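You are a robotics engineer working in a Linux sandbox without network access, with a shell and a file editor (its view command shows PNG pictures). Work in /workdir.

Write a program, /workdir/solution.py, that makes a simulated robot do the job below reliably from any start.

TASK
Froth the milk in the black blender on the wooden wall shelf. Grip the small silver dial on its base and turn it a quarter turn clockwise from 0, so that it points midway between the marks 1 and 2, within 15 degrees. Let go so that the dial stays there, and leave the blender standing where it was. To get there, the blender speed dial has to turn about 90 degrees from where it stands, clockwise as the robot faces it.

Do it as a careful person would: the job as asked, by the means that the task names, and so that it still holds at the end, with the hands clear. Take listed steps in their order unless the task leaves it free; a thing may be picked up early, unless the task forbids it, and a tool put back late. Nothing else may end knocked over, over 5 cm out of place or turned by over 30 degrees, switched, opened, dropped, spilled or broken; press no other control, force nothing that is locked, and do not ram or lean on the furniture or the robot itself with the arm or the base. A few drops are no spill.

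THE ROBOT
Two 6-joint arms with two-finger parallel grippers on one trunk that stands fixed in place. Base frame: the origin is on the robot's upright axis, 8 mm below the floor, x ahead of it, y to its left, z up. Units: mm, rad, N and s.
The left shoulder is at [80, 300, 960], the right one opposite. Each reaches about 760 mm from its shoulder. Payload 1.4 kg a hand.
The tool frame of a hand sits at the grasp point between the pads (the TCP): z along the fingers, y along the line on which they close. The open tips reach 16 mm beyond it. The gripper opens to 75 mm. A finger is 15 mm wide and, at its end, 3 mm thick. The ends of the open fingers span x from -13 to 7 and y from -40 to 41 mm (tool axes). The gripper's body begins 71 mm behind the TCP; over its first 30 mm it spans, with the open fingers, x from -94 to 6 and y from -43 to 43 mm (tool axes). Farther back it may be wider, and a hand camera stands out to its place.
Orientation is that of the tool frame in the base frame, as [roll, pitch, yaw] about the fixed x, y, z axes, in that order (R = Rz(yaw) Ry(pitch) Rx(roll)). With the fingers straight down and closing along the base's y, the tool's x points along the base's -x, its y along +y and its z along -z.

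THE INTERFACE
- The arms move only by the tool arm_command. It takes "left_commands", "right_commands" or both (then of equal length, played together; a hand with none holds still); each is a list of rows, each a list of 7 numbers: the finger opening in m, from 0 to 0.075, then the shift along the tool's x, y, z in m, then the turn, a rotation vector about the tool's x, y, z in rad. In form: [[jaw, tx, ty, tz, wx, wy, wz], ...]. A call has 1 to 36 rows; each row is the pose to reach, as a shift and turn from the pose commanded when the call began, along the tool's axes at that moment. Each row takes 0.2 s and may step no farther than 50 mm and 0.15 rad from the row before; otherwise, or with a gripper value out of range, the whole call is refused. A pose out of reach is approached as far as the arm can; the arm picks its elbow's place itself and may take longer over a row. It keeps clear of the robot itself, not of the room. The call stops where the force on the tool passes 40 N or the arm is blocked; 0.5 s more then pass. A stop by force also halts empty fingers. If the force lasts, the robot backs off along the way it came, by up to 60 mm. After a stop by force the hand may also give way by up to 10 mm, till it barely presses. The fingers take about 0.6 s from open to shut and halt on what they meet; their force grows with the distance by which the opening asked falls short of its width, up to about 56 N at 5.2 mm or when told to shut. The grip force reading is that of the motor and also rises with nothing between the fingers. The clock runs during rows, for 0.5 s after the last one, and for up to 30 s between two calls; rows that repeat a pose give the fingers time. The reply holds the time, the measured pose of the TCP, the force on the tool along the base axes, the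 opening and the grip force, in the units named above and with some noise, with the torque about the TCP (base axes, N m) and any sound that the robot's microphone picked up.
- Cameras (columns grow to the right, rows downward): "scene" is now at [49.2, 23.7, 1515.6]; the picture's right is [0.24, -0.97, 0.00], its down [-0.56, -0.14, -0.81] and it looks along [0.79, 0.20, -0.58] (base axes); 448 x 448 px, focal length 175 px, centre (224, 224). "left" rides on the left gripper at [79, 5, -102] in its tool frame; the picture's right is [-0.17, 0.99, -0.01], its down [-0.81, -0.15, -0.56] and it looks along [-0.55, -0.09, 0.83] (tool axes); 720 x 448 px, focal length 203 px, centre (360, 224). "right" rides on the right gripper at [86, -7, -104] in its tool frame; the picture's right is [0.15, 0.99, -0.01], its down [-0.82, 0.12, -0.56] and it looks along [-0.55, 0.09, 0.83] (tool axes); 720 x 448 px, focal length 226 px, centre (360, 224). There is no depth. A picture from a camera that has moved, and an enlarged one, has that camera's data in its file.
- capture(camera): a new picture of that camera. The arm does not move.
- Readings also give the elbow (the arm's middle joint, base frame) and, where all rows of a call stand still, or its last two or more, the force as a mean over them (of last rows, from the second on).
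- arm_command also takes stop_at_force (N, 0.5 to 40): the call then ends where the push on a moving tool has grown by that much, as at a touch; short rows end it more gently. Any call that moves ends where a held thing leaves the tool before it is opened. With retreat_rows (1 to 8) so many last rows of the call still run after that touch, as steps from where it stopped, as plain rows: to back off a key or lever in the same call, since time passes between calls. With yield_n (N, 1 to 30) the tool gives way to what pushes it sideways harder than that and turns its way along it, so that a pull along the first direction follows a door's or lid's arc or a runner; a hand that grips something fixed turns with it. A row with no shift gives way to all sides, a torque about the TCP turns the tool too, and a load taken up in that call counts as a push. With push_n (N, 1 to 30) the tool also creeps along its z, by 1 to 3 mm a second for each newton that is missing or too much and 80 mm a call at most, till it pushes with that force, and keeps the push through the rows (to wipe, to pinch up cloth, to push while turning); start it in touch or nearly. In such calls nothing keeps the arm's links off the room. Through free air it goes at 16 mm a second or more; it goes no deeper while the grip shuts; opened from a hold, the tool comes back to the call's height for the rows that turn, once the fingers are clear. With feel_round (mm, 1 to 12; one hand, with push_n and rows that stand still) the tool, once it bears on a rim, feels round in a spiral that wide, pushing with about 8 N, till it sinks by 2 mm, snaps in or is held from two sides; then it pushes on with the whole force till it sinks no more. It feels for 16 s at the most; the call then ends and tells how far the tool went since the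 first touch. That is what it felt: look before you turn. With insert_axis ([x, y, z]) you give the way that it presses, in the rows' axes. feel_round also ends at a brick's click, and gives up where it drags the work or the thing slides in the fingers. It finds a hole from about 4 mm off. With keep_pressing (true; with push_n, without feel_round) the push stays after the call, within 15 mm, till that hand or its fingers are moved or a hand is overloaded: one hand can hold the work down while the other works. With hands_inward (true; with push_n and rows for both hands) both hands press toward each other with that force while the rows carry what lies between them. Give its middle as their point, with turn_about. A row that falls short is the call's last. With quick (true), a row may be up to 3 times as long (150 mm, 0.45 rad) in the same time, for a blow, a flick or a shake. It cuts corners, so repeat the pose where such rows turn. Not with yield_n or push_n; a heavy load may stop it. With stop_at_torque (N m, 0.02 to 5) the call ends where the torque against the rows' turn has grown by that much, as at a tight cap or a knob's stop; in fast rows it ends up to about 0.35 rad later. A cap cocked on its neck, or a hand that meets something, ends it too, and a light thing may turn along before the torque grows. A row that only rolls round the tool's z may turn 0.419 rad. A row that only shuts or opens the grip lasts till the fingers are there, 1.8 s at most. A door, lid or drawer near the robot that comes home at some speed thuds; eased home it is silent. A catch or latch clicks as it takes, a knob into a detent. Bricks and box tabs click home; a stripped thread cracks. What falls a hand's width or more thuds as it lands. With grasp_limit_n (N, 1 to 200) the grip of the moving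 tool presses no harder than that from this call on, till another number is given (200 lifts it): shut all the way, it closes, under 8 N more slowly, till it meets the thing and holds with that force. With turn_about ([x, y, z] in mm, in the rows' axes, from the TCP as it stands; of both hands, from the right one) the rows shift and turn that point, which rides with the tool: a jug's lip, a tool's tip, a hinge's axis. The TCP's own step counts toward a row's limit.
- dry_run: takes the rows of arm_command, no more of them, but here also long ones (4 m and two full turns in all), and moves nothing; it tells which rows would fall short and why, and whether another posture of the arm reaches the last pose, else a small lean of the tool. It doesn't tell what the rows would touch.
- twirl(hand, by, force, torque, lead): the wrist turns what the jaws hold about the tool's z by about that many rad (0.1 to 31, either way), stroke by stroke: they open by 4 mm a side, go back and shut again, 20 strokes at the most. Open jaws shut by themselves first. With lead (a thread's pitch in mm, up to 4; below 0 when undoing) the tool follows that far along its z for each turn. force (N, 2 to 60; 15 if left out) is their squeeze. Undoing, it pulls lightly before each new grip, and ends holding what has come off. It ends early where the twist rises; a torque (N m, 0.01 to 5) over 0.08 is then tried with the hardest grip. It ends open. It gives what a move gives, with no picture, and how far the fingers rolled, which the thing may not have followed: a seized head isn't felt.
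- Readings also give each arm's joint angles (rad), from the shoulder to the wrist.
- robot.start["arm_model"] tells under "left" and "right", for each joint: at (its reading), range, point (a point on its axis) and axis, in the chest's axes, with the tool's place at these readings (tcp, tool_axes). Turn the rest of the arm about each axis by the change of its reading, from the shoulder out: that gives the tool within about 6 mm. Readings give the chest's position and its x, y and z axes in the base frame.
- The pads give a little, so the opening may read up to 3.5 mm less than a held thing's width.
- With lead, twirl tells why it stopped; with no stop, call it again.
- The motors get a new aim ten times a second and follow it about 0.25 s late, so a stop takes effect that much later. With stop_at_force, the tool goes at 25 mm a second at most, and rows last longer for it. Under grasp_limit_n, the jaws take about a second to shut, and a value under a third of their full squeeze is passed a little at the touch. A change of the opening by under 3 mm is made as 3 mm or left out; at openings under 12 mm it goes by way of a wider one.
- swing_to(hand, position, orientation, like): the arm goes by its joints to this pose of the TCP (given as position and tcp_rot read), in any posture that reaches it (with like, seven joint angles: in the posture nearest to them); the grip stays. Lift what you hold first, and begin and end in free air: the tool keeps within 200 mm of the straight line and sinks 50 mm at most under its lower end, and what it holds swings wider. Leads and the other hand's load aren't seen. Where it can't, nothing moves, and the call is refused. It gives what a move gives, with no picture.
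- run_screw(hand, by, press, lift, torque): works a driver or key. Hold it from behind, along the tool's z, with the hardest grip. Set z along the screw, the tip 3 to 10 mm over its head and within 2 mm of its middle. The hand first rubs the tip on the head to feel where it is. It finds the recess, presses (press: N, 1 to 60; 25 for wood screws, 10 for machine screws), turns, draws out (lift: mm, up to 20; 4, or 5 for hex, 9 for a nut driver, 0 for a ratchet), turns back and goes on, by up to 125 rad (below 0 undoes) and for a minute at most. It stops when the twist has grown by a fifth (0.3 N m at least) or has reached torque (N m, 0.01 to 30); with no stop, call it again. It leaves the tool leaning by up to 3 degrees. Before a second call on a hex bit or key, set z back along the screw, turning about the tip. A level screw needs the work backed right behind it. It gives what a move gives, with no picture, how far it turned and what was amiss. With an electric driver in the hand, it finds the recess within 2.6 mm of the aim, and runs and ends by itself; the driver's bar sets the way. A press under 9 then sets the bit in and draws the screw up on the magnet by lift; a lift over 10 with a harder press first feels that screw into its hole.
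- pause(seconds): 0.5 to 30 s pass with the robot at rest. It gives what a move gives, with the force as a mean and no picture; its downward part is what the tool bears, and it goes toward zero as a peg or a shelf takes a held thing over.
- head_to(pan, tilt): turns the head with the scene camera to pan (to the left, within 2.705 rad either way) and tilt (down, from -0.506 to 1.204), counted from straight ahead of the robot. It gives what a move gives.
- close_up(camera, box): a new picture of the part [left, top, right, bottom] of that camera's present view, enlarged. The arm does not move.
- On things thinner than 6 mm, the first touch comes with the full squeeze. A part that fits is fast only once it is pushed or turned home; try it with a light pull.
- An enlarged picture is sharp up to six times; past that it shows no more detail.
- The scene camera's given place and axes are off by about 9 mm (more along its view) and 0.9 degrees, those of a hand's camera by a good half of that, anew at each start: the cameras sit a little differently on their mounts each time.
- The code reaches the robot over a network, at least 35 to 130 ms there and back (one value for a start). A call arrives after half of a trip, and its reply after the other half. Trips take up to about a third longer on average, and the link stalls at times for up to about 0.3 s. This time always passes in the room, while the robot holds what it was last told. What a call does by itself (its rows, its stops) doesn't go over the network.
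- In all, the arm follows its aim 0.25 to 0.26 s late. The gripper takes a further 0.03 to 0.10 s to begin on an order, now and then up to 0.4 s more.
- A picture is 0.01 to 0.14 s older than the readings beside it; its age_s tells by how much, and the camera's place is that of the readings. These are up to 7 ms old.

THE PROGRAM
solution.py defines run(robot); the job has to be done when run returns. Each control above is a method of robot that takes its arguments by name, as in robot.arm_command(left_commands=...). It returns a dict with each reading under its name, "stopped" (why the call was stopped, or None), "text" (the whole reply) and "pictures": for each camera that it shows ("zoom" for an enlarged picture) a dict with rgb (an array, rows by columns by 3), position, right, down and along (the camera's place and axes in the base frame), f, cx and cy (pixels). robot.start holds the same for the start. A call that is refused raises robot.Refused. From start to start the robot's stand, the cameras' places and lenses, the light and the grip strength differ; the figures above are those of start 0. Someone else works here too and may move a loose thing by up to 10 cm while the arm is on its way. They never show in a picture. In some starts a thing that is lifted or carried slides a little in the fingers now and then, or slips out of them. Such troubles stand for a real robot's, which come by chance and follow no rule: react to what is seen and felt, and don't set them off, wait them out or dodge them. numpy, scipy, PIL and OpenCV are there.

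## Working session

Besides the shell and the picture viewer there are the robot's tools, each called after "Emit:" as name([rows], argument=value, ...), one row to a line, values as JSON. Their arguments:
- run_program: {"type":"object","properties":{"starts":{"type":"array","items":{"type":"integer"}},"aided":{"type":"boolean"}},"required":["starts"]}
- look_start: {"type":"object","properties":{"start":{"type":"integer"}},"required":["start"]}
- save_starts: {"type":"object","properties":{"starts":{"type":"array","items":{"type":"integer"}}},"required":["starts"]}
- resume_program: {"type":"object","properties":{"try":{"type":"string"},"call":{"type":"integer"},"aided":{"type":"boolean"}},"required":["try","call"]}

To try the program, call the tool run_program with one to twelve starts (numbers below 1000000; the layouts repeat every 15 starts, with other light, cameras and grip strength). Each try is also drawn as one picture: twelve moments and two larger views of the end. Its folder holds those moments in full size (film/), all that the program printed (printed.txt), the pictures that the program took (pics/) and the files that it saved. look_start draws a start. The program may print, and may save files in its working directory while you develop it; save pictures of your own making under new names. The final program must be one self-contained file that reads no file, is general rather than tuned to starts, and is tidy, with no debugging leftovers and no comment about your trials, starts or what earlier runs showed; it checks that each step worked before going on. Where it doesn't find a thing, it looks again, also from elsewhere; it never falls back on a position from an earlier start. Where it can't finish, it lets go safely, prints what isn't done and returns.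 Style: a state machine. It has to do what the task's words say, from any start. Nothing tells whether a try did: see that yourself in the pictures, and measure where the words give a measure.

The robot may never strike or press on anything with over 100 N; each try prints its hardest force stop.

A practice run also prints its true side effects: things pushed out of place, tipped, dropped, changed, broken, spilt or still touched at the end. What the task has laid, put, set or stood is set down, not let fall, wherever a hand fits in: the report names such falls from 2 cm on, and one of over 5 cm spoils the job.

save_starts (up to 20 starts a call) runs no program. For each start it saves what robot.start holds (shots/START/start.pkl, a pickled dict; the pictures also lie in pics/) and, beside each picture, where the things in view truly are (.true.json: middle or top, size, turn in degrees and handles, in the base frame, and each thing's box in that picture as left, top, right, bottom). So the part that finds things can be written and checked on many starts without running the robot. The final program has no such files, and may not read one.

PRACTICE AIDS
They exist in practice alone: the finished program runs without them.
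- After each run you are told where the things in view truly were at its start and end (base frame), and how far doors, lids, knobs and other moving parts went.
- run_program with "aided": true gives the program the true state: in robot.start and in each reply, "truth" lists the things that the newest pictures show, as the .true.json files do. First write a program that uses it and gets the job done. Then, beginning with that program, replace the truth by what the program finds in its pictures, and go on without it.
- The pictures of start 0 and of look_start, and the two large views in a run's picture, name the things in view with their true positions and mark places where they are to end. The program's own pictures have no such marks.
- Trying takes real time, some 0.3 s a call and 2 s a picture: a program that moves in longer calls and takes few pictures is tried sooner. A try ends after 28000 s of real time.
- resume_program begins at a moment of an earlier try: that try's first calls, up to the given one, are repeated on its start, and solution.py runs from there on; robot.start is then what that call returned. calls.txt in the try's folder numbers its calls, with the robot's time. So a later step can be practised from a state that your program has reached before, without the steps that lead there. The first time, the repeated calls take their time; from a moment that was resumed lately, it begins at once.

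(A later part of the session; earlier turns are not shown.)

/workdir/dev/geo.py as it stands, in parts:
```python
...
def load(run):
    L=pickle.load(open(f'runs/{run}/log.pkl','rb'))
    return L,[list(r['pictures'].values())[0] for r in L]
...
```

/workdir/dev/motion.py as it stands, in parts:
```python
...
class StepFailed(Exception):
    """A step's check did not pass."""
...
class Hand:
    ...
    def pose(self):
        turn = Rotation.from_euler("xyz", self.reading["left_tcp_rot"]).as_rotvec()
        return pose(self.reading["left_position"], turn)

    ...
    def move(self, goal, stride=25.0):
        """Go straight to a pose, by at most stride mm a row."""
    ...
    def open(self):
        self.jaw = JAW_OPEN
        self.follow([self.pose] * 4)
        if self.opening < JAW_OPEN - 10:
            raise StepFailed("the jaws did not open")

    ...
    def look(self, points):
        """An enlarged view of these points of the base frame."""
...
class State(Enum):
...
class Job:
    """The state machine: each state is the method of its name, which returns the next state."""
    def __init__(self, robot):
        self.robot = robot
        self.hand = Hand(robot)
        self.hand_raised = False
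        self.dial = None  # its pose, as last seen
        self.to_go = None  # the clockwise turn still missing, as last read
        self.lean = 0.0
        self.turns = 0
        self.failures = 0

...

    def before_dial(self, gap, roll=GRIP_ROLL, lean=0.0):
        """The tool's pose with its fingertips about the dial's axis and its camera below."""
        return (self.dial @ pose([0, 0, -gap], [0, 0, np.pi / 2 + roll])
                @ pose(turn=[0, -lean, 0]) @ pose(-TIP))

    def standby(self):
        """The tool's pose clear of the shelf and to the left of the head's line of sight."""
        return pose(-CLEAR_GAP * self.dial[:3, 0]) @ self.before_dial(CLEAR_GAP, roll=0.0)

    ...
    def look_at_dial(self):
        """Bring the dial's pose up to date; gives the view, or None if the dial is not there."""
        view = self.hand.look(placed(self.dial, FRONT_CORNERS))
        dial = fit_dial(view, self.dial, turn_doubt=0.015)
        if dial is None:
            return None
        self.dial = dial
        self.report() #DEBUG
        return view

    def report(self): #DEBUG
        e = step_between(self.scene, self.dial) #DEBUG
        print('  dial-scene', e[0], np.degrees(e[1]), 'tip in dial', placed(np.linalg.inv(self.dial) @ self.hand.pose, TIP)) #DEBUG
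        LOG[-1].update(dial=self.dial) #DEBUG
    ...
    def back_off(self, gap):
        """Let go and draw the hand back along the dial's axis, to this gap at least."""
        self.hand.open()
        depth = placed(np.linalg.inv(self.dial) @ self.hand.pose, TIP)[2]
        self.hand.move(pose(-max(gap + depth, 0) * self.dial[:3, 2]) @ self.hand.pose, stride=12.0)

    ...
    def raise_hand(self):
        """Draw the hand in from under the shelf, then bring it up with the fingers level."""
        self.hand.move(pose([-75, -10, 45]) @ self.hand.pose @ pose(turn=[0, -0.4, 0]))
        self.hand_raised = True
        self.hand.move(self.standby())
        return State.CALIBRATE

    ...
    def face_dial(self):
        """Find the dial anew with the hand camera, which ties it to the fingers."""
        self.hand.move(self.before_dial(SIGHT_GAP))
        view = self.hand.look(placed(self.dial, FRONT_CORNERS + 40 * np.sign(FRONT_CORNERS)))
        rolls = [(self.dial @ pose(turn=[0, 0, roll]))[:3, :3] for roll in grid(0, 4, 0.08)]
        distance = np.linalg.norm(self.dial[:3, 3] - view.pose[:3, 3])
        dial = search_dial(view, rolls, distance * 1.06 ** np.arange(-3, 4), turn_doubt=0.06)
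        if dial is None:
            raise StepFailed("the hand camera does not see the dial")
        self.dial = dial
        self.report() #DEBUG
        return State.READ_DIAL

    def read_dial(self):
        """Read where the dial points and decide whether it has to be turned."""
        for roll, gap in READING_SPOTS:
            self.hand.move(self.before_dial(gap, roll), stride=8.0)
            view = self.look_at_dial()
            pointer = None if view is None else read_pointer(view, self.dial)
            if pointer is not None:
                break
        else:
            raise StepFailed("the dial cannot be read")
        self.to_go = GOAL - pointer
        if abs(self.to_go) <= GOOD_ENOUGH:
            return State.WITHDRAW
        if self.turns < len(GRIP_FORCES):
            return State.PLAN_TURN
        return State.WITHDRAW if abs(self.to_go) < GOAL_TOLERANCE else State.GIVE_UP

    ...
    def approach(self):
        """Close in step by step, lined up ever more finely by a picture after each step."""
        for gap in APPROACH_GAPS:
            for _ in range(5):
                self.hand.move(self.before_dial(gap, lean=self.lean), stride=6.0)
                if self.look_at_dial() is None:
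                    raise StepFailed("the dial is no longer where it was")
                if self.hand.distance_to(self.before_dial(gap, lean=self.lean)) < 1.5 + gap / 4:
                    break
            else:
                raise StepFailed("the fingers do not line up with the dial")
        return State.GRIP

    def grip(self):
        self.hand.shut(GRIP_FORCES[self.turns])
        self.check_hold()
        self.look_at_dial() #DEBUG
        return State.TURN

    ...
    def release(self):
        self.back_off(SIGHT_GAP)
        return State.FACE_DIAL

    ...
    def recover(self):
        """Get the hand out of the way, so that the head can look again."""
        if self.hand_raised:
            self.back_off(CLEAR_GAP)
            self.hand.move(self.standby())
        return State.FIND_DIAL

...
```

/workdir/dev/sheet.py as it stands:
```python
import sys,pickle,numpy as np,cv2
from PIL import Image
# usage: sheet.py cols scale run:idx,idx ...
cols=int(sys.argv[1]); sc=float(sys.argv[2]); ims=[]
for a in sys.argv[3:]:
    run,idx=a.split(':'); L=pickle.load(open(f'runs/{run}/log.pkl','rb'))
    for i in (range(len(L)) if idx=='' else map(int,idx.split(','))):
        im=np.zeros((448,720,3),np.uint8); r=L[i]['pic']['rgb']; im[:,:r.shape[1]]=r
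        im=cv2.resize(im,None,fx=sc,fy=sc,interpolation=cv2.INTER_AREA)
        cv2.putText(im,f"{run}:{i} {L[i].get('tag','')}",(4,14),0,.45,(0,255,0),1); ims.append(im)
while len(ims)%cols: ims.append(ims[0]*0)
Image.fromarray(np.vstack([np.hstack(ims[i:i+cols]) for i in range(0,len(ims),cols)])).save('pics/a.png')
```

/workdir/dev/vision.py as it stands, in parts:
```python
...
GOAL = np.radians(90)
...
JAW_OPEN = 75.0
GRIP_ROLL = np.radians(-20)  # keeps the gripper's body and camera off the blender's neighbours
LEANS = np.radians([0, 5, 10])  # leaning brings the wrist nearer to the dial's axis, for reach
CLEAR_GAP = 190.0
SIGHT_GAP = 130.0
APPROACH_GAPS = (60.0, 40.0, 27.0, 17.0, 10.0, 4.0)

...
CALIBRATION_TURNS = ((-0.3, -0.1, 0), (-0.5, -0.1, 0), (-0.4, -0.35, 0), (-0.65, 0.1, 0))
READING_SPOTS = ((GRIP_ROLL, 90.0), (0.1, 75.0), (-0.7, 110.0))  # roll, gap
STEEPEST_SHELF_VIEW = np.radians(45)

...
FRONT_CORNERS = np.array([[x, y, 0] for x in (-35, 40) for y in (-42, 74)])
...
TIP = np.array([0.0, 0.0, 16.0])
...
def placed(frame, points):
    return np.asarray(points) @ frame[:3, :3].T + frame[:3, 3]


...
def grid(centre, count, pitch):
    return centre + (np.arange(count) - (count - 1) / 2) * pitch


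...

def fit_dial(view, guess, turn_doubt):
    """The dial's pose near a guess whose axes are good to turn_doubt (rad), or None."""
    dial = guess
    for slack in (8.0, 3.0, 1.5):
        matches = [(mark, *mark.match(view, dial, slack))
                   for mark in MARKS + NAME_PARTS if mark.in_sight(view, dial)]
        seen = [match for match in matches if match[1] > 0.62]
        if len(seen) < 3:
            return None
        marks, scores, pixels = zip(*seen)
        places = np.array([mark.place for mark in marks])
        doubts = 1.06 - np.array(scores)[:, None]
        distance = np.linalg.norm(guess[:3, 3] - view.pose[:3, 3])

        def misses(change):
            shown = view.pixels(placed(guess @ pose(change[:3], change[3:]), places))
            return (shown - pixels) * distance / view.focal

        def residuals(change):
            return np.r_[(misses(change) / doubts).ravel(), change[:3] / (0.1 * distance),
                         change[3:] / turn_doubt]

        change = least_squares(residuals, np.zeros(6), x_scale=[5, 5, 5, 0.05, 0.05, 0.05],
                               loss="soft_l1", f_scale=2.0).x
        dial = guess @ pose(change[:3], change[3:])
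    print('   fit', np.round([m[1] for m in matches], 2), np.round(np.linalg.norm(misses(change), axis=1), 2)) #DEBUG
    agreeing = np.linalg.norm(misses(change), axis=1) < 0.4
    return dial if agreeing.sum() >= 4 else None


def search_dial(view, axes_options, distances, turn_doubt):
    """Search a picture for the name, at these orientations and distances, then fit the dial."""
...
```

View /workdir/pics/a.png

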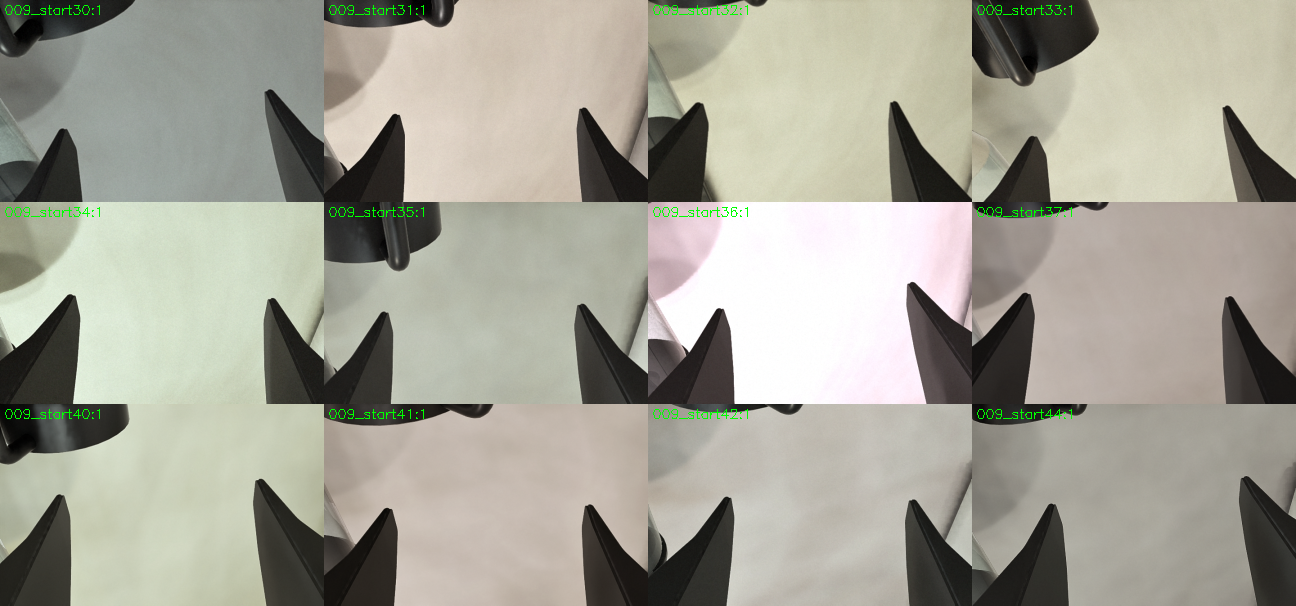

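```bash
cd /workdir; python3 dev/margins.py 009; for s in 30 31 33 35 37 40 44; do echo $s; sed -n '/APPROACH/,/TURN/p' runs/009_start$s/debug.txt | grep -o 'tip in dial.*' | sed 's/tip in dial//' | tr -s ' ' | tr '\n' ' '; echo; done
```

```text
009_start30 tips 0.83 0.79 sh [-3.3  1.9  8.7] 1.1 ptr 0/22.5 89/10.9 fit 0.93 0.03 ds [ -4. -11.   3.   1.  -1.   1.] lat 2.2 [ 0.3 -2.2 -3.5] turn [ 0.1 -0.1  0.9] 33.0 big 7 lean 0.00
009_start31 tips 0.86 0.81 sh [5.3 1.  0.5] 0.4 ptr 0/34.9 89/14.1 fit 0.96 0.03 ds [  6.  -2. -17.   1.   0.  -0.] lat 4.3 [-0.1 -2.1 -3.9] turn [ 0.9  0.8 -0.7] 33.0 big 9 lean 0.00
009_start32 tips 0.81 0.69 sh [0.7 7.3 1.4] 1.8 ptr 0/8.0 89/13.1 fit 0.85 0.04 ds [-3. -8. 23. -1. -1. -2.] lat 3.9 [ 0.3  0.1 -3.8] turn [-0.6  1.9  2.7] 33.0 big 9 lean 0.00
009_start33 tips 0.82 0.64 sh [4.6 7.8 5.4] 1.8 ptr 0/18.1 90/12.6 fit 0.92 0.03 ds [  5. -38. -19.   2.  -0.  -5.] lat 3.6 [-1.   2.  -4.1] turn [-4.1  5.6  2.6] 33.0 big 8 lean 0.00
009_start34 tips 0.85 0.82 sh [-4.2 -2.6  4.2] 0.8 ptr 0/11.8 89/12.6 fit 0.95 0.03 ds [ 10. -11.  -0.   2.   0.   3.] lat 2.7 [ 0.5 -2.  -3.9] turn [ 3.6 -1.7  1.9] 33.0 big 9 lean 0.00
009_start35 tips 0.83 0.81 sh [0.5 1.3 3.9] 0.6 ptr 0/19.1 90/12.2 fit 0.92 0.03 ds [ 11. -37. -10.   4.  -1.   1.] lat 4.2 [ 0.6  0.5 -2.9] turn [1.7 0.6 3. ] 33.1 big 9 lean 0.00
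009_start36 tips 0.85 0.82 sh [-1.7 -0.1 -2.3] 1.2 ptr 0/40.4 89/17.9 fit 0.92 0.02 ds [-14.   7.   0.  -2.  -1.   0.] lat 2.5 [-0.3  0.5 -3.6] turn [0.2 0.6 0.1] 33.0 big 8 lean 0.00
009_start37 tips 0.84 0.82 sh [-4.3  2.6  4.7] 1.5 ptr 0/21.9 89/13.8 fit 0.85 0.06 ds [  9. -26. -18.   1.   0.  -4.] lat 4.6 [-0.1 -0.  -4. ] turn [-1.3  3.9  0.6] 33.0 big 10 lean 0.00
009_start40 tips 0.82 0.82 sh [-8.1  1.6 -0.1] 0.1 ptr 0/26.5 90/19.0 fit 0.85 0.05 ds [ -0. -50. -32.   3.  -0.  -1.] lat 3.9 [-1.2  0.8 -3.5] turn [0.8 1.7 1.7] 33.0 big 10 lean 0.00
009_start41 tips 0.86 0.84 sh [-2.6  0.7  6. ] 1.0 ptr 0/13.5 90/20.5 fit 0.92 0.04 ds [ -6.  -4. -17.  -1.  -3.   0.] lat 3.6 [-0.9 -1.5 -3.4] turn [ 1.5 -0.3  3.1] 33.0 big 8 lean 0.00
009_start42 tips 0.8 0.83 sh [ 2.4 -3.6 -5.6] 1.7 ptr 0/19.3 89/12.7 fit 0.95 0.03 ds [ -0. -11.  -3.  -0.   1.   3.] lat 1.9 [-0.2 -1.6 -2.8] turn [ 3.5 -0.4 -0.7] 33.3 big 10 lean 0.00
009_start44 tips 0.82 0.79 sh [-5.6 -4.2 -2.6] 1.6 ptr 0/21.4 90/14.7 fit 0.93 0.04 ds [ 11. -27.  -6.   3.  -1.   1.] lat 3.3 [-0.1  2.5 -3.8] turn [2.1 0.5 4.3] 33.1 big 9 lean 0.00
30
 [ 0.4 0.61 -59.69]  [ -0.73 -0.13 -40.07]  [ 0.07 -2.01 -26.57]  [ 0.25 -2.04 -16.88]  [-0.07 0.34 -9.65]  [ 0.35 -2.21 -3.54]  [-0.67 -2.14 -3.43] 
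31
 [ 0.45 -0.61 -59.2 ]  [ 1.07 0.32 -39.83]  [ 0.72 -4.29 -26.53]  [ -0.14 -0.4 -17.22]  [ 0.78 0.26 -9.68]  [-0.09 -2.06 -3.9 ]  [-0.36 -1.65 -3.38] 
33
 [ -0.2 3.55 -59.59]  [ -0.82 -1.83 -40.56]  [ -0.84 -2.29 -27.17]  [ 0.7 -0.91 -16.52]  [-0.95 -2.04 -9.95]  [-1.01 1.96 -4.11]  [-0.96 -1.96 -3.9 ] 
35
 [ 2.4 -3.44 -61.34]  [ -1.89 1.76 -40.49]  [ 0.08 -2.39 -26.71]  [ 0.16 0.85 -17.12]  [-2.1 -2.04 -9.61]  [ 0.63 0.46 -2.85]  [-1.21 -3.54 -2.32] 
37
 [ 1.73 4.27 -58.67]  [ -0.53 -2.99 -40.2 ]  [ 0.89 -1.92 -26.29]  [ 0.75 2.62 -17.44]  [ 0.5 -4.17 -9.74]  [-0.94 -3.49 -9.82]  [-0.26 3.09 -4.28]  [-0.06 -0.01 -4.03]  [-0.28 0.12 -3.91] 
40
 [ -0.77 -0.55 -60.87]  [ 0.44 -0.4 -40. ]  [ 0.46 -3.91 -27.15]  [ 0.23 0.92 -16.09]  [-0.24 -3.69 -9.87]  [-1.16 0.78 -3.5 ]  [ 0.17 0.16 -3.25] 
44
 [ -0.65 -2.26 -60.33]  [ -0.45 -2.02 -39.05]  [ -0.73 -1.76 -27.22]  [ 0.6 -0.66 -16.29]  [-1.5 -2.89 -9.69]  [-0.08 2.47 -3.76]  [-0.74 -2.53 -2.63] 
```

```bash
cd /workdir; python3 - <<'EOF'
s=open('dev/vision.py').read()
s=s.replace('''READING_SPOTS =''','''SEARCH_SHIFTS = ((0, 0, 0), (0, -60, 0), (0, 60, 0), (90, 0, 0), (-90, 0, 0))
READING_SPOTS =''',1)
open('dev/vision.py','w').write(s)
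s=open('dev/motion.py').read()
a=s.index('        view = self.hand.look(placed(self.dial, FRONT_CORNERS + 40'); b=s.index('    def read_dial')
s=s[:a]+'''        around_front = FRONT_CORNERS + 40 * np.sign(FRONT_CORNERS)
        rolls = [(self.dial @ pose(turn=[0, 0, roll]))[:3, :3] for roll in grid(0, 5, 0.08)]
        for shift in SEARCH_SHIFTS:
            view = self.hand.look(placed(self.dial, around_front + shift))
            distance = np.linalg.norm(placed(self.dial, shift) - view.pose[:3, 3])
            dial = search_dial(view, rolls, distance * 1.06 ** np.arange(-5, 6), turn_doubt=0.06)
            if dial is not None:
                self.dial = dial
                self.report() #DEBUG
                return State.READ_DIAL
        raise StepFailed("the hand camera does not see the dial")

'''+s[b:]
s=s.replace('< 1.5 + gap / 4','< 2.5 + gap / 4')
open('dev/motion.py','w').write(s)
EOF
cat > dev/fault1.py <<'EOF'

# fault injection: fallbacks of looking, lean, corrections
LEANS = np.radians([10])
HEAD_AIMS = HEAD_AIMS[1:]
_n = dict(cal=0, ptr=0, turn=0)
_f = find_camera_shift
def find_camera_shift(*a):
    r = _f(*a); _n['cal'] += 1
    return r if _n['cal'] > 3 else None
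_p = read_pointer
def read_pointer(*a):
    r = _p(*a); _n['ptr'] += 1
    return r if _n['ptr'] % 3 == 0 else None
_t = Job.turn
def _turn(self):
    _n['turn'] += 1
    self.to_go += {1: -0.6, 2: 0.35}.get(_n['turn'], 0)
    return _t(self)
Job.turn = _turn
EOF
cat dev/vision.py dev/motion.py dev/fault1.py > solution.py; python3 -c "import solution"; python3 dev/sheet.py 4 0.45 $(for s in 33 35 40 44; do echo 009_start$s:2,-4,-3,-1; done)
```

```text
(no output)
```

View /workdir/pics/a.png

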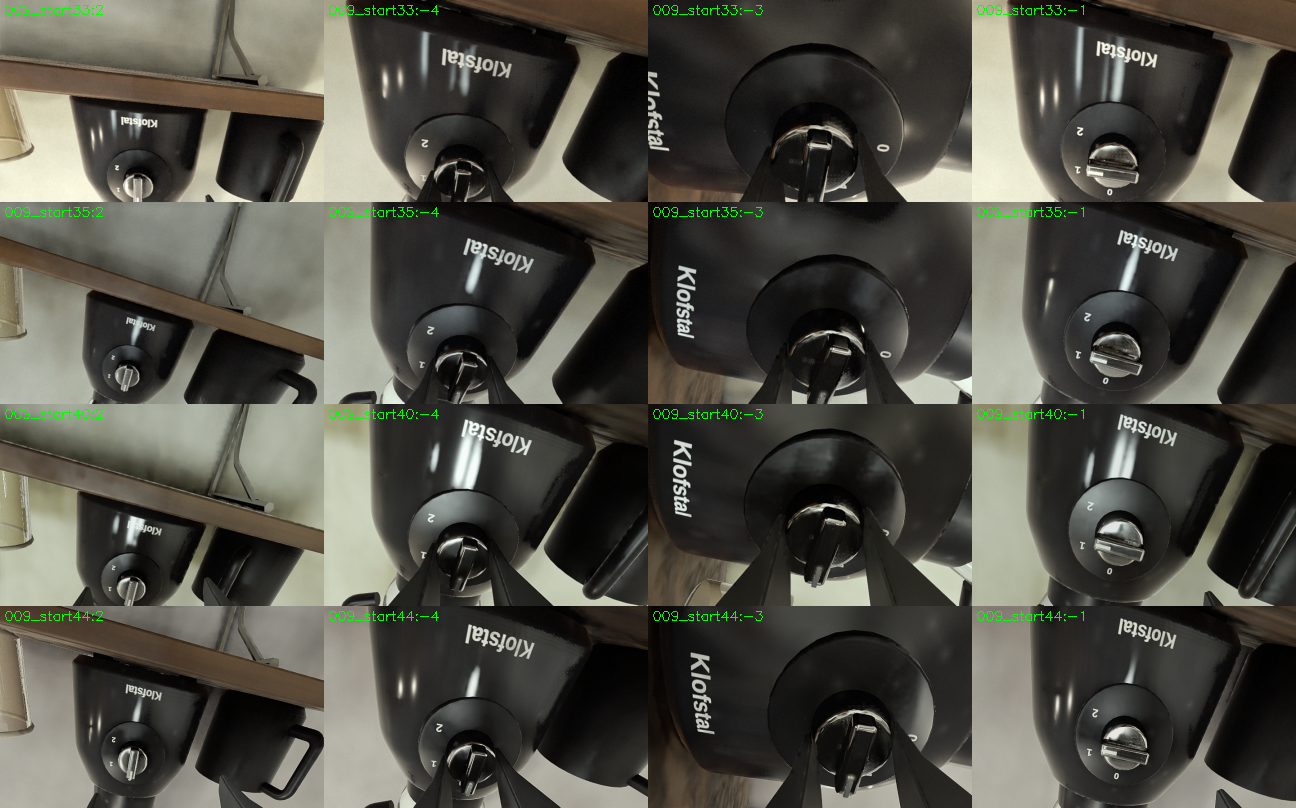

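Emit:
run_program(starts=[54,58])

```text
start 54: the program ran to its end; ended at 136 s after 104 calls; force stops 0; side effects: none; picture: runs/010_start54/film.png
truly, at the start (base frame, mm): blender speed dial middle [633.0, 128.0, 1214.0], turned to 0.0 degrees (shut 0.0, open 120.0); air fryer timer dial middle [388.0, -256.0, 950.0], turned to 0.0 degrees (shut 0.0, open 270.0); air fryer basket middle [445.0, -217.0, 821.0], slid to 0.0 (shut 0.0, open 125.0); air fryer temperature dial middle [398.0, -166.0, 950.0], turned to 0.0 degrees (shut 0.0, open 270.0); air fryer middle [507.0, -224.0, 876.0], turned -97.0 degrees; steel tray middle [614.0, -237.0, 741.0], turned -97.0 degrees; checked cloth middle [482.0, -18.0, 680.0], its own corners [[478.0, 30.0, 626.0], [456.0, -61.0, 622.0], [491.0, -65.0, 626.0], [519.0, 28.0, 624.0]], 27% lying open; black chocolate jug middle [660.0, 281.0, 1186.0], turned -169.0 degrees; kettle switch middle [605.0, -330.0, 1168.0], turned to 0.0 degrees (shut 0.0, open 14.0); tall steel cup middle [637.0, -40.0, 754.0], turned -7.0 degrees
truly, at the end (base frame, mm): blender speed dial middle [633.0, 128.0, 1214.0], turned to 91.2 degrees (shut 0.0, open 120.0); air fryer timer dial middle [388.0, -256.0, 950.0], turned to 0.0 degrees (shut 0.0, open 270.0); air fryer basket middle [445.0, -217.0, 821.0], slid to 0.0 (shut 0.0, open 125.0); air fryer temperature dial middle [398.0, -166.0, 950.0], turned to 0.0 degrees (shut 0.0, open 270.0); black chocolate jug middle [660.0, 281.0, 1186.0], turned -169.0 degrees; air fryer middle [507.0, -224.0, 876.0], turned -97.0 degrees; blender middle [725.0, 117.0, 1205.0], turned -97.0 degrees; cream measuring jug middle [631.0, -88.0, 1178.0], turned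 -166.0 degrees; blender jug middle [721.0, 92.0, 1383.0], turned -97.0 degrees; steel tray middle [614.0, -237.0, 741.0], turned -97.0 degrees; blender plug middle [827.0, 55.0, 1220.0], turned -97.0 degrees; blender lid middle [724.0, 117.0, 1493.0], turned -97.0 degrees
truly, parts that move: blender speed dial turns from 0 (shut) to 120 (open) degrees: 0 at the start, 0 to 110.4 on the way, 91.2 at the end; air fryer timer dial turns from 0 (shut) to 270 (open) degrees: 0 at the start, 0 to 0 on the way, 0 at the end; air fryer basket slides from 0 (shut) to 125 (open) mm: 0 at the start, 0 to 0 on the way, 0 at the end; air fryer temperature dial turns from 0 (shut) to 270 (open) degrees: 0 at the start, 0 to 0 on the way, 0 at the end; kettle switch turns from 0 (shut) to 14 (open) degrees: 0 at the start, 0 to 0 on the way, 0 at the end
Done: the dial stays 91 degrees clockwise from 0.

start 58: the program ran to its end; ended at 125 s after 104 calls; force stops 0; side effects: none; picture: runs/010_start58/film.png
truly, at the start (base frame, mm): blender speed dial middle [641.0, 98.0, 1224.0], turned to 0.0 degrees (shut 0.0, open 120.0); air fryer timer dial middle [445.0, -313.0, 960.0], turned to 0.0 degrees (shut 0.0, open 270.0); air fryer temperature dial middle [444.0, -223.0, 960.0], turned to 0.0 degrees (shut 0.0, open 270.0); air fryer basket middle [496.0, -268.0, 831.0], slid to 0.0 (shut 0.0, open 125.0); air fryer middle [559.0, -267.0, 886.0], turned -90.0 degrees; checked cloth middle [509.0, -66.0, 690.0], its own corners [[499.0, -18.0, 636.0], [488.0, -111.0, 632.0], [524.0, -111.0, 636.0], [540.0, -16.0, 634.0]], 27% lying open; steel tray middle [667.0, -267.0, 750.0], turned -90.0 degrees; black chocolate jug middle [662.0,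 275.0, 1195.0], turned -177.0 degrees; right sink door middle [538.0, 483.0, 527.0], turned to 0.0 degrees (shut 0.0, open 54.0); tall steel cup middle [665.0, -69.0, 761.0], turned 0.0 degrees
truly, at the end (base frame, mm): blender speed dial middle [640.0, 98.0, 1224.0], turned to 91.6 degrees (shut 0.0, open 120.0); air fryer temperature dial middle [444.0, -223.0, 960.0], turned to 0.0 degrees (shut 0.0, open 270.0); air fryer basket middle [496.0, -268.0, 831.0], slid to 0.0 (shut 0.0, open 125.0); air fryer middle [559.0, -267.0, 886.0], turned -90.0 degrees; blender middle [733.0, 99.0, 1215.0], turned -89.0 degrees; black chocolate jug middle [662.0, 275.0, 1195.0], turned -177.0 degrees; blender jug middle [733.0, 74.0, 1393.0], turned -89.0 degrees; cream measuring jug middle [692.0, -102.0, 1183.0], turned -162.0 degrees; checked cloth middle [509.0, -66.0, 690.0], its own corners [[499.0, -18.0, 636.0], [488.0, -111.0, 632.0], [524.0, -111.0, 636.0], [540.0, -16.0, 634.0]], 27% lying open; steel tray middle [667.0, -267.0, 750.0], turned -90.0 degrees; blender lid middle [732.0, 99.0, 1502.0], turned -89.0 degrees; tall steel cup middle [665.0, -69.0, 761.0], turned 0.0 degrees
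truly, parts that move: blender speed dial turns from 0 (shut) to 120 (open) degrees: 0 at the start, 0 to 110.7 on the way, 91.6 at the end; air fryer timer dial turns from 0 (shut) to 270 (open) degrees: 0 at the start, 0 to 0 on the way, 0 at the end; air fryer temperature dial turns from 0 (shut) to 270 (open) degrees: 0 at the start, 0 to 0 on the way, 0 at the end; air fryer basket slides from 0 (shut) to 125 (open) mm: 0 at the start, 0 to 0 on the way, 0 at the end; right sink door turns from 0 (shut) to 54 (open) degrees: 0 at the start, 0 to 0 on the way, 0 at the end
Done: the dial stays 90 degrees clockwise from 0.
```

```bash
cd /workdir; python3 dev/margins.py 010; grep -n "scene dial\|shift" runs/010_start5*/debug.txt; sed -n '/READ_DIAL/,/PLAN\|WITHDRAW/p' runs/010_start54/debug.txt | grep "fit\|pointer" | head -30; python3 dev/sheet.py 4 0.45 010_start54:1,2,3,4 010_start58:1,2,3,4 010_start54:0,6,7,8
```

```text
010_start54 tips 0.84 0.79 0.84 0.79 0.84 0.79 0.83 0.78 sh [ 3.3 -0.1 -2. ] 0.3 ptr 0/20.4 0/8.4 0/23.5 60/14.9 60/6.8 60/13.5 109/9.9 110/7.7 110/10.4 91/14.7 92/16.2 91/7.9 fit 0.95 0.04 ds [-12. -27.  -0.   2.  -1.  -2.] lat 6.6 [-0.6 -0.9 -4.3] turn [ 0.1  0.1 -0.4] 32.5 big 12 lean 0.17
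010_start58 tips 0.82 0.8 0.83 0.8 0.83 0.8 0.82 0.77 sh [-3.8  4.6  4. ] 0.9 ptr 0/12.2 0/12.9 0/20.1 60/14.8 60/5.2 60/12.8 110/9.5 110/9.2 110/11.3 91/9.1 92/5.3 90/10.6 fit 0.92 0.04 ds [  2. -10. -20.   1.  -1.  -2.] lat 6.7 [ 0.2 -0.8 -4.3] turn [ 0.5 -0.1 -0.7] 32.5 big 11 lean 0.17
runs/010_start54/debug.txt:3:  scene dial [ 642.22  116.33 1199.88] [ 0.99 -0.12 -0.06]
runs/010_start54/debug.txt:11:   shift [ 3.1   0.07 -1.89] [-0.02 -0.44  0.02  0.42]
runs/010_start54/debug.txt:15:   shift [ 3.06  0.23 -2.05] [-0.02 -0.39  0.02  0.37]
runs/010_start54/debug.txt:19:   shift [ 3.27  0.09 -1.75] [-0.03 -0.54  0.03  0.52]
runs/010_start54/debug.txt:23:   shift [ 3.27 -0.1  -2.  ] [-0.01 -0.28  0.01  0.27]
runs/010_start58/debug.txt:3:  scene dial [ 671.75  103.59 1225.56] [ 1.    0.   -0.04]
runs/010_start58/debug.txt:11:   shift [-3.84  4.73  3.94] [-0.02  1.09  0.02 -1.02]
runs/010_start58/debug.txt:15:   shift [-3.88  4.36  4.28] [-0.02  0.88  0.02 -0.82]
runs/010_start58/debug.txt:19:   shift [-3.59  4.44  4.2 ] [-0.02  1.3   0.02 -1.22]
runs/010_start58/debug.txt:23:   shift [-3.76  4.56  3.99] [-0.02  0.93  0.02 -0.87]
   fit [0.98 0.98 0.99 0.99 0.98] [0.01 0.   0.02 0.02 0.  ]
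   pointer 0.0 0.37235987 0.018242167
   fit [0.98 0.99 0.95 0.98] [0.   0.01 0.03 0.01]
   pointer 0.0 0.37663186 0.044738956
   fit [0.98 0.98 0.99 0.99 0.98] [0.01 0.01 0.01 0.01 0.01]
   pointer 0.0 0.31983668 0.013590016
   fit [0.97 0.98 0.99 0.99 0.98] [0.01 0.01 0.01 0.01 0.  ]
   pointer 59.99999999999999 0.31802237 0.021293847
   fit [0.98 0.99 0.95 0.98] [0.01 0.   0.03 0.01]
   pointer 59.99999999999999 0.1845755 0.027134405
   fit [0.98 0.98 0.99 0.99 0.98] [0.01 0.01 0.01 0.01 0.01]
   pointer 59.99999999999999 0.2963463 0.021993015
   fit [0.97 0.98 0.99 0.99 0.98] [0.01 0.01 0.01 0.02 0.01]
   pointer 109.0 0.29808104 0.030141639
   fit [0.98 0.99 0.96 0.98] [0.   0.   0.03 0.01]
   pointer 110.0 0.3033752 0.039351285
   fit [0.98 0.98 0.99 0.99 0.98] [0.01 0.01 0.01 0.01 0.01]
   pointer 110.0 0.22075489 0.021175288
   fit [0.97 0.98 0.99 0.98 0.98] [0.   0.   0.01 0.02 0.  ]
   pointer 91.0 0.31105578 0.02116261
   fit [0.98 0.99 0.96 0.98] [0.   0.   0.02 0.01]
   pointer 92.0 0.3221463 0.019930873
   fit [0.98 0.98 0.99 0.99 0.98] [0.01 0.01 0.01 0.01 0.01]
   pointer 91.0 0.20190194 0.025528876
```

View /workdir/pics/a.png

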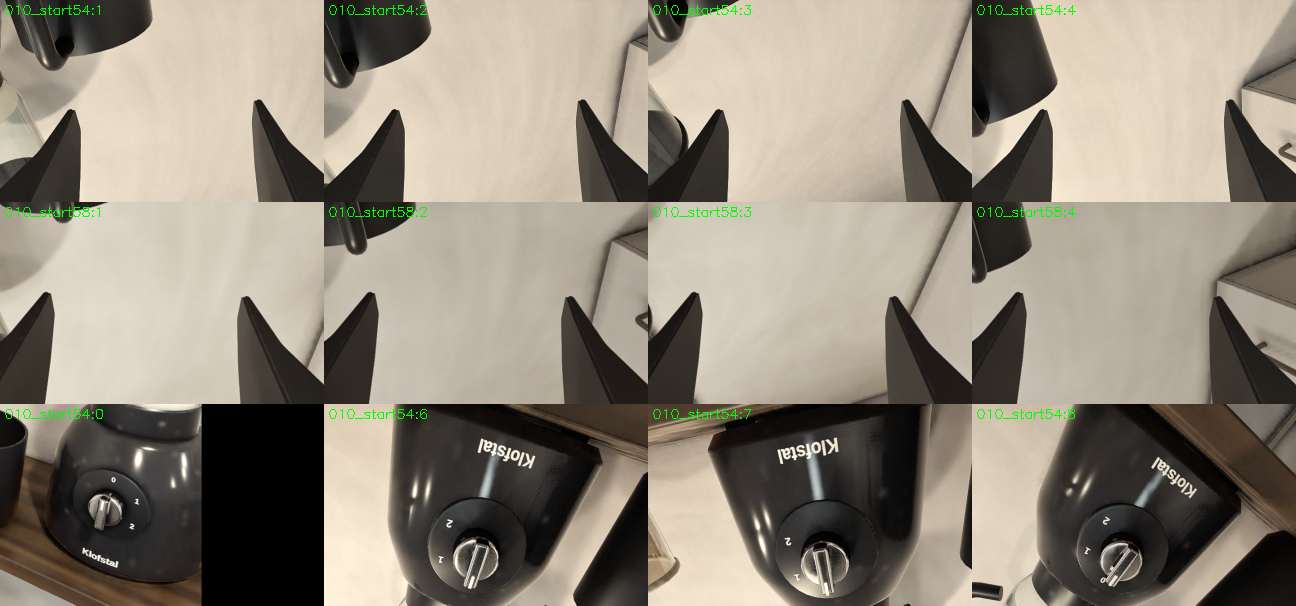

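```bash
cd /workdir; python3 - <<'EOF'
def sub(s,a,b):
    assert s.count(a)==1,(a,s.count(a)); return s.replace(a,b)
s=open('dev/vision.py').read()
s=sub(s,'''GRIP_ROLL = np.radians(-20)  # keeps the gripper's body and camera off the blender's neighbours
''','''ROLLS = np.radians([-20, -35, -10])  # from these, the turning hand clears the things beside it
''')
s=sub(s,'''SIGHT_GAP = 130.0
''','''SEARCH_GAP = 130.0
SEARCH_RISE = 35.0  # lifts the camera over the shelf's edge
READING_GAP = 90.0
''')
s=sub(s,'''READING_SPOTS = ((GRIP_ROLL, 90.0), (0.1, 75.0), (-0.7, 110.0))  # roll, gap
''','')
s=sub(s,'''def fit_dial(view, guess, turn_doubt):
    """The dial's pose near a guess whose axes are good to turn_doubt (rad), or None."""
''','''def fit_dial(view, guess, turn_doubt, needed):
    """The dial's pose near a guess whose axes are good to turn_doubt (rad).

    Gives None unless the needed number of landmarks agree on it.
    """
''')
s=sub(s,"agreeing.sum() >= 4","agreeing.sum() >= needed")
s=sub(s,"fit_dial(view, guess, turn_doubt)\n","fit_dial(view, guess, turn_doubt, needed=4)\n")
open('dev/vision.py','w').write(s)

s=open('dev/motion.py').read()
s=sub(s,"turn_doubt=0.015)","turn_doubt=0.015, needed=3)")
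s=sub(s,'''        self.hand_raised = False
''','''        self.rest_pose = self.hand.pose
        self.hand_raised = False
''')
s=sub(s,'''        self.lean = 0.0
''','''        self.roll = ROLLS[0]
        self.lean = LEANS[0]
''')
s=sub(s,"pose([-75, -10, 45]) @ self.hand.pose","pose([-75, -10, 45]) @ self.rest_pose")
s=sub(s,'''    def before_dial(self, gap, roll=GRIP_ROLL, lean=0.0):
        """The tool's pose with its fingertips about the dial's axis and its camera below."""
        return (self.dial @ pose([0, 0, -gap], [0, 0, np.pi / 2 + roll])
''','''    def before_dial(self, gap, lean=0.0):
        """The tool's pose with its fingertips about the dial's axis and its camera below."""
        return (self.dial @ pose([0, 0, -gap], [0, 0, np.pi / 2 + self.roll])
''')
s=sub(s,"return pose(-CLEAR_GAP * self.dial[:3, 0]) @ self.before_dial(CLEAR_GAP, roll=0.0)","return self.dial @ pose([-CLEAR_GAP, 0, -CLEAR_GAP], [0, 0, np.pi / 2]) @ pose(-TIP)")
s=sub(s,"self.hand.move(self.before_dial(SIGHT_GAP))","self.hand.move(pose([0, 0, SEARCH_RISE]) @ self.before_dial(SEARCH_GAP))")
s=sub(s,"self.back_off(SIGHT_GAP)","self.back_off(SEARCH_GAP)")
a=s.index("        for roll, gap in READING_SPOTS"); b=s.index("        self.to_go = GOAL - pointer")
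s=s[:a]+'''        self.hand.move(self.before_dial(READING_GAP), stride=8.0)
        view = self.look_at_dial()
        pointer = read_pointer(view, self.dial)
        if pointer is None:
            raise StepFailed("the dial cannot be read")
'''+s[b:]
s=sub(s,'''"""Bring the dial's pose up to date; gives the view, or None if the dial is not there."""''','''"""Bring the dial's pose up to date by a new view from the hand, and give that view."""''')
s=sub(s,'''        if dial is None:
            return None
        self.dial = dial
''','''        if dial is None:
            raise StepFailed("the dial is no longer where it was")
        self.dial = dial
''')
s=sub(s,'''                if self.look_at_dial() is None:
                    raise StepFailed("the dial is no longer where it was")
''','''                self.look_at_dial()
''')
s=sub(s,'''        """Get the hand out of the way, so that the head can look again."""
''','''        """Get the hand out of the head's view and start over, with the wrist rolled otherwise."""
        self.roll = ROLLS[self.failures % len(ROLLS)]
''')
s=sub(s,"        self.look_at_dial() #DEBUG\n","")
open('dev/motion.py','w').write(s)
EOF
cat > dev/fault2.py <<'EOF'

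# fault injection: moved blender, lost dial, failed grip
_n = dict(find=0, look=0, hold=0)
_f = Job.find_dial
def _find(self):
    r = _f(self); _n['find'] += 1
    if _n['find'] == 1: self.dial = self.dial @ pose([100, 0, -30])
    return r
Job.find_dial = _find
_l = Job.look_at_dial
def _look(self):
    _n['look'] += 1
    if _n['look'] == 6: self.dial = self.dial @ pose([30, 0, 0])
    return _l(self)
Job.look_at_dial = _look
_h = Job.check_hold
def _hold(self):
    _n['hold'] += 1
    if _n['hold'] == 1: self.robot.arm_command(left_commands=[[1, 1, 1, 1, 0, 0, 0]])
    return _h(self)
Job.check_hold = _hold
EOF
cat dev/vision.py dev/motion.py dev/fault2.py > solution.py; python3 -c "import solution"
```

```text
(no output)
```

Emit:
run_program(starts=[40,53,69])

```text
start 40: the program ran to its end; ended at 107 s after 89 calls; force stops 0; side effects: none; picture: runs/011_start40/film.png
truly, at the start (base frame, mm): blender speed dial middle [591.0, 149.0, 1213.0], turned to 0.0 degrees (shut 0.0, open 120.0); air fryer timer dial middle [404.0, -267.0, 949.0], turned to 0.0 degrees (shut 0.0, open 270.0); air fryer basket middle [455.0, -220.0, 820.0], slid to 0.0 (shut 0.0, open 125.0); air fryer temperature dial middle [402.0, -177.0, 949.0], turned to 0.0 degrees (shut 0.0, open 270.0); air fryer middle [518.0, -219.0, 875.0], turned -88.0 degrees; steel tray middle [625.0, -215.0, 740.0], turned -88.0 degrees; checked cloth middle [463.0, -18.0, 679.0], its own corners [[452.0, 29.0, 625.0], [443.0, -64.0, 621.0], [479.0, -63.0, 625.0], [493.0, 32.0, 623.0]], 27% lying open; kettle switch middle [630.0, -309.0, 1167.0], turned to 0.0 degrees (shut 0.0, open 14.0); black chocolate jug middle [666.0, 308.0, 1186.0], turned -142.0 degrees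; tall steel cup middle [619.0, -18.0, 753.0], turned 2.0 degrees; sunflower oil bottle middle [618.0, -423.0, 1262.0], turned -47.0 degrees; right sink door middle [479.0, 531.0, 516.0], turned to 0.0 degrees (shut 0.0, open 54.0); kettle base middle [699.0, -221.0, 1140.0], turned -68.0 degrees
truly, at the end (base frame, mm): blender speed dial middle [591.0, 149.0, 1213.0], turned to 90.5 degrees (shut 0.0, open 120.0); air fryer timer dial middle [404.0, -267.0, 949.0], turned to 0.0 degrees (shut 0.0, open 270.0); air fryer basket middle [455.0, -220.0, 820.0], slid to 0.0 (shut 0.0, open 125.0); air fryer temperature dial middle [402.0, -177.0, 949.0], turned to 0.0 degrees (shut 0.0, open 270.0); air fryer middle [518.0, -219.0, 875.0], turned -88.0 degrees; blender middle [683.0, 151.0, 1204.0], turned -89.0 degrees; blender jug middle [684.0, 126.0, 1382.0], turned -89.0 degrees; black chocolate jug middle [666.0, 308.0, 1186.0], turned -142.0 degrees; cream measuring jug middle [649.0, -51.0, 1173.0], turned -168.0 degrees; steel tray middle [625.0, -215.0, 740.0], turned -88.0 degrees; blender lid middle [683.0, 151.0, 1491.0], turned -89.0 degrees; kettle switch middle [630.0, -309.0, 1167.0], turned to 0.0 degrees (shut 0.0, open 14.0); sunflower oil bottle middle [618.0, -423.0, 1262.0], turned -47.0 degrees; checked cloth middle [463.0, -18.0, 679.0], its own corners [[452.0, 29.0, 625.0], [443.0, -64.0, 621.0], [479.0, -63.0, 625.0], [493.0, 32.0, 623.0]], 27% lying open; kettle base middle [699.0, -221.0, 1140.0], turned -68.0 degrees
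truly, parts that move: blender speed dial turns from 0 (shut) to 120 (open) degrees: 0 at the start, 0 to 90.5 on the way, 90.5 at the end; air fryer timer dial turns from 0 (shut) to 270 (open) degrees: 0 at the start, 0 to 0 on the way, 0 at the end; air fryer basket slides from 0 (shut) to 125 (open) mm: 0 at the start, 0 to 0 on the way, 0 at the end; air fryer temperature dial turns from 0 (shut) to 270 (open) degrees: 0 at the start, 0 to 0 on the way, 0 at the end; kettle switch turns from 0 (shut) to 14 (open) degrees: 0 at the start, 0 to 0 on the way, 0 at the end; right sink door turns from 0 (shut) to 54 (open) degrees: 0 at the start, 0 to 0 on the way, 0 at the end; kettle lid turns from 0 (shut) to 82 (open) degrees: -0 at the start, -0 to -0 on the way, -0 at the end
APPROACH failed: the dial is no longer where it was
GRIP failed: 1 is not a number from 0 to 0.075
Done: the dial stays 90 degrees clockwise from 0.

start 53: the program ran to its end; ended at 109 s after 81 calls; force stops 0; side effects: none; picture: runs/011_start53/film.png
truly, at the start (base frame, mm): blender speed dial middle [597.0, 135.0, 1210.0], turned to 0.0 degrees (shut 0.0, open 120.0); air fryer timer dial middle [396.0, -274.0, 945.0], turned to 0.0 degrees (shut 0.0, open 270.0); air fryer basket middle [448.0, -229.0, 817.0], slid to 0.0 (shut 0.0, open 125.0); air fryer temperature dial middle [396.0, -184.0, 945.0], turned to 0.0 degrees (shut 0.0, open 270.0); air fryer middle [510.0, -229.0, 872.0], turned -90.0 degrees; black chocolate jug middle [623.0, 290.0, 1184.0], turned -140.0 degrees; steel tray middle [618.0, -230.0, 736.0], turned -90.0 degrees; checked cloth middle [463.0, -27.0, 676.0], its own corners [[454.0, 20.0, 622.0], [442.0, -72.0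, 618.0], [477.0, -73.0, 621.0], [495.0, 22.0, 619.0]], 27% lying open; tall steel cup middle [619.0, -32.0, 749.0], turned 0.0 degrees; right sink door middle [499.0, 521.0, 512.0], turned to 0.0 degrees (shut 0.0, open 54.0)
truly, at the end (base frame, mm): blender speed dial middle [597.0, 135.0, 1210.0], turned to 90.1 degrees (shut 0.0, open 120.0); air fryer timer dial middle [396.0, -274.0, 945.0], turned to 0.0 degrees (shut 0.0, open 270.0); air fryer basket middle [448.0, -229.0, 817.0], slid to 0.0 (shut 0.0, open 125.0); air fryer temperature dial middle [396.0, -184.0, 945.0], turned to 0.0 degrees (shut 0.0, open 270.0); black chocolate jug middle [623.0, 290.0, 1184.0], turned -140.0 degrees; air fryer middle [510.0, -229.0, 872.0], turned -90.0 degrees; blender middle [690.0, 134.0, 1201.0], turned -90.0 degrees; blender jug middle [689.0, 109.0, 1378.0], turned -90.0 degrees; cream measuring jug middle [645.0, -55.0, 1174.0], turned 158.0 degrees; blender lid middle [689.0, 134.0, 1488.0], turned -90.0 degrees; steel tray middle [618.0, -230.0, 736.0], turned -90.0 degrees; kettle switch middle [619.0, -323.0, 1163.0], turned to 0.0 degrees (shut 0.0, open 14.0); checked cloth middle [463.0, -27.0, 676.0], its own corners [[454.0, 20.0, 622.0], [442.0, -72.0, 618.0], [477.0, -73.0, 621.0], [495.0, 22.0, 619.0]], 27% lying open
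truly, parts that move: blender speed dial turns from 0 (shut) to 120 (open) degrees: 0 at the start, 0 to 90.1 on the way, 90.1 at the end; air fryer timer dial turns from 0 (shut) to 270 (open) degrees: 0 at the start, 0 to 0 on the way, 0 at the end; air fryer basket slides from 0 (shut) to 125 (open) mm: 0 at the start, 0 to 0 on the way, 0 at the end; air fryer temperature dial turns from 0 (shut) to 270 (open) degrees: 0 at the start, 0 to 0 on the way, 0 at the end; right sink door turns from 0 (shut) to 54 (open) degrees: 0 at the start, 0 to 0 on the way, 0 at the end; kettle switch turns from 0 (shut) to 14 (open) degrees: 0 at the start, 0 to 0 on the way, 0 at the end; kettle lid turns from 0 (shut) to 82 (open) degrees: -0 at the start, -0 to -0 on the way, -0 at the end
APPROACH failed: the dial is no longer where it was
GRIP failed: 1 is not a number from 0 to 0.075
Done: the dial stays 90 degrees clockwise from 0.

start 69: the program ran to its end; ended at 104 s after 81 calls; force stops 0; side effects: none; picture: runs/011_start69/film.png
truly, at the start (base frame, mm): blender speed dial middle [633.0, 128.0, 1214.0], turned to 0.0 degrees (shut 0.0, open 120.0); air fryer timer dial middle [388.0, -256.0, 950.0], turned to 0.0 degrees (shut 0.0, open 270.0); air fryer basket middle [445.0, -217.0, 821.0], slid to 0.0 (shut 0.0, open 125.0); air fryer temperature dial middle [398.0, -166.0, 950.0], turned to 0.0 degrees (shut 0.0, open 270.0); air fryer middle [507.0, -224.0, 876.0], turned -97.0 degrees; steel tray middle [614.0, -237.0, 741.0], turned -97.0 degrees; checked cloth middle [482.0, -18.0, 680.0], its own corners [[478.0, 30.0, 626.0], [456.0, -61.0, 622.0], [491.0, -65.0, 626.0], [519.0, 28.0, 624.0]], 27% lying open; black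 chocolate jug middle [660.0, 281.0, 1186.0], turned -169.0 degrees; kettle switch middle [605.0, -330.0, 1168.0], turned to 0.0 degrees (shut 0.0, open 14.0); tall steel cup middle [637.0, -40.0, 754.0], turned -7.0 degrees
truly, at the end (base frame, mm): blender speed dial middle [633.0, 128.0, 1214.0], turned to 89.7 degrees (shut 0.0, open 120.0); air fryer timer dial middle [388.0, -256.0, 950.0], turned to 0.0 degrees (shut 0.0, open 270.0); air fryer basket middle [445.0, -217.0, 821.0], slid to 0.0 (shut 0.0, open 125.0); air fryer temperature dial middle [398.0, -166.0, 950.0], turned to 0.0 degrees (shut 0.0, open 270.0); black chocolate jug middle [660.0, 281.0, 1186.0], turned -169.0 degrees; air fryer middle [507.0, -224.0, 876.0], turned -97.0 degrees; blender middle [725.0, 117.0, 1205.0], turned -97.0 degrees; blender jug middle [722.0, 92.0, 1383.0], turned -97.0 degrees; cream measuring jug middle [631.0, -88.0, 1178.0], turned -166.0 degrees; blender lid middle [725.0, 117.0, 1493.0], turned -97.0 degrees; steel tray middle [614.0, -237.0, 741.0], turned -97.0 degrees; blender plug middle [827.0, 55.0, 1220.0], turned -97.0 degrees; kettle switch middle [605.0, -330.0, 1168.0], turned to 0.0 degrees (shut 0.0, open 14.0)
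truly, parts that move: blender speed dial turns from 0 (shut) to 120 (open) degrees: 0 at the start, 0 to 89.7 on the way, 89.7 at the end; air fryer timer dial turns from 0 (shut) to 270 (open) degrees: 0 at the start, 0 to 0 on the way, 0 at the end; air fryer basket slides from 0 (shut) to 125 (open) mm: 0 at the start, 0 to 0 on the way, 0 at the end; air fryer temperature dial turns from 0 (shut) to 270 (open) degrees: 0 at the start, 0 to 0 on the way, 0 at the end; kettle switch turns from 0 (shut) to 14 (open) degrees: 0 at the start, 0 to 0 on the way, 0 at the end; kettle lid turns from 0 (shut) to 82 (open) degrees: -0 at the start, -0 to -0 on the way, -0 at the end
APPROACH failed: the dial is no longer where it was
GRIP failed: 1 is not a number from 0 to 0.075
Done: the dial stays 90 degrees clockwise from 0.
```

```bash
cd /workdir; for d in runs/009* runs/01[01]*; do sed -n '2p' $d/debug.txt; done; python3 - <<'EOF'
import pickle,glob,numpy as np,cv2
from PIL import Image
ims=[]
for d in sorted(glob.glob('runs/009*')+glob.glob('runs/011*')):
    L=pickle.load(open(d+'/log.pkl','rb')); ims.append(cv2.resize(np.asarray(L[0]['pic']['rgb']),(256,256),interpolation=cv2.INTER_AREA))
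Image.fromarray(np.vstack([np.hstack(ims[i:i+5]) for i in range(0,15,5)])).save('pics/b.png')
EOF
```

```text
   fit [0.97 0.96 0.96 0.95 0.95 0.96] [0.03 0.03 0.03 0.04 0.03 0.01]
   fit [0.97 0.96 0.97 0.96 0.95 0.96] [0.03 0.04 0.02 0.03 0.04 0.02]
   fit [0.98 0.97 0.96 0.95 0.95 0.96] [0.03 0.03 0.04 0.07 0.03 0.01]
   fit [0.94 0.94 0.92 0.91 0.92 0.92] [0.01 0.03 0.02 0.04 0.04 0.01]
   fit [0.95 0.96 0.96 0.95 0.95 0.97] [0.03 0.04 0.03 0.03 0.03 0.01]
   fit [0.96 0.96 0.97 0.96 0.95 0.96] [0.03 0.01 0.01 0.03 0.02 0.02]
   fit [0.93 0.93 0.91 0.91 0.92 0.94] [0.02 0.02 0.03 0.04 0.02 0.02]
   fit [0.94 0.94 0.93 0.93 0.93 0.93] [0.01 0.03 0.03 0.03 0.04 0.01]
   fit [0.92 0.94 0.92 0.92 0.91 0.92] [0.04 0.02 0.04 0.03 0.03 0.03]
   fit [0.93 0.92 0.92 0.91 0.92 0.92] [0.02 0.02 0.04 0.04 0.02 0.03]
   fit [0.96 0.96 0.95 0.95 0.94 0.95] [0.03 0.02 0.05 0.06 0.03 0.03]
   fit [0.93 0.93 0.92 0.93 0.92 0.94] [0.02 0.   0.05 0.04 0.04 0.02]
   fit [0.95 0.96 0.96 0.94 0.95 0.95] [0.04 0.01 0.03 0.06 0.02 0.01]
   fit [0.97 0.97 0.97 0.94 0.96 0.96] [0.01 0.   0.03 0.03 0.03 0.03]
   fit [0.93 0.93 0.91 0.91 0.91 0.91] [0.05 0.02 0.04 0.05 0.01 0.04]
   fit [0.97 0.96 0.97 0.96 0.95 0.96] [0.03 0.04 0.01 0.01 0.04 0.01]
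   fit [0.93 0.93 0.91 0.91 0.92 0.93] [0.02 0.01 0.03 0.02 0.02 0.01]
```

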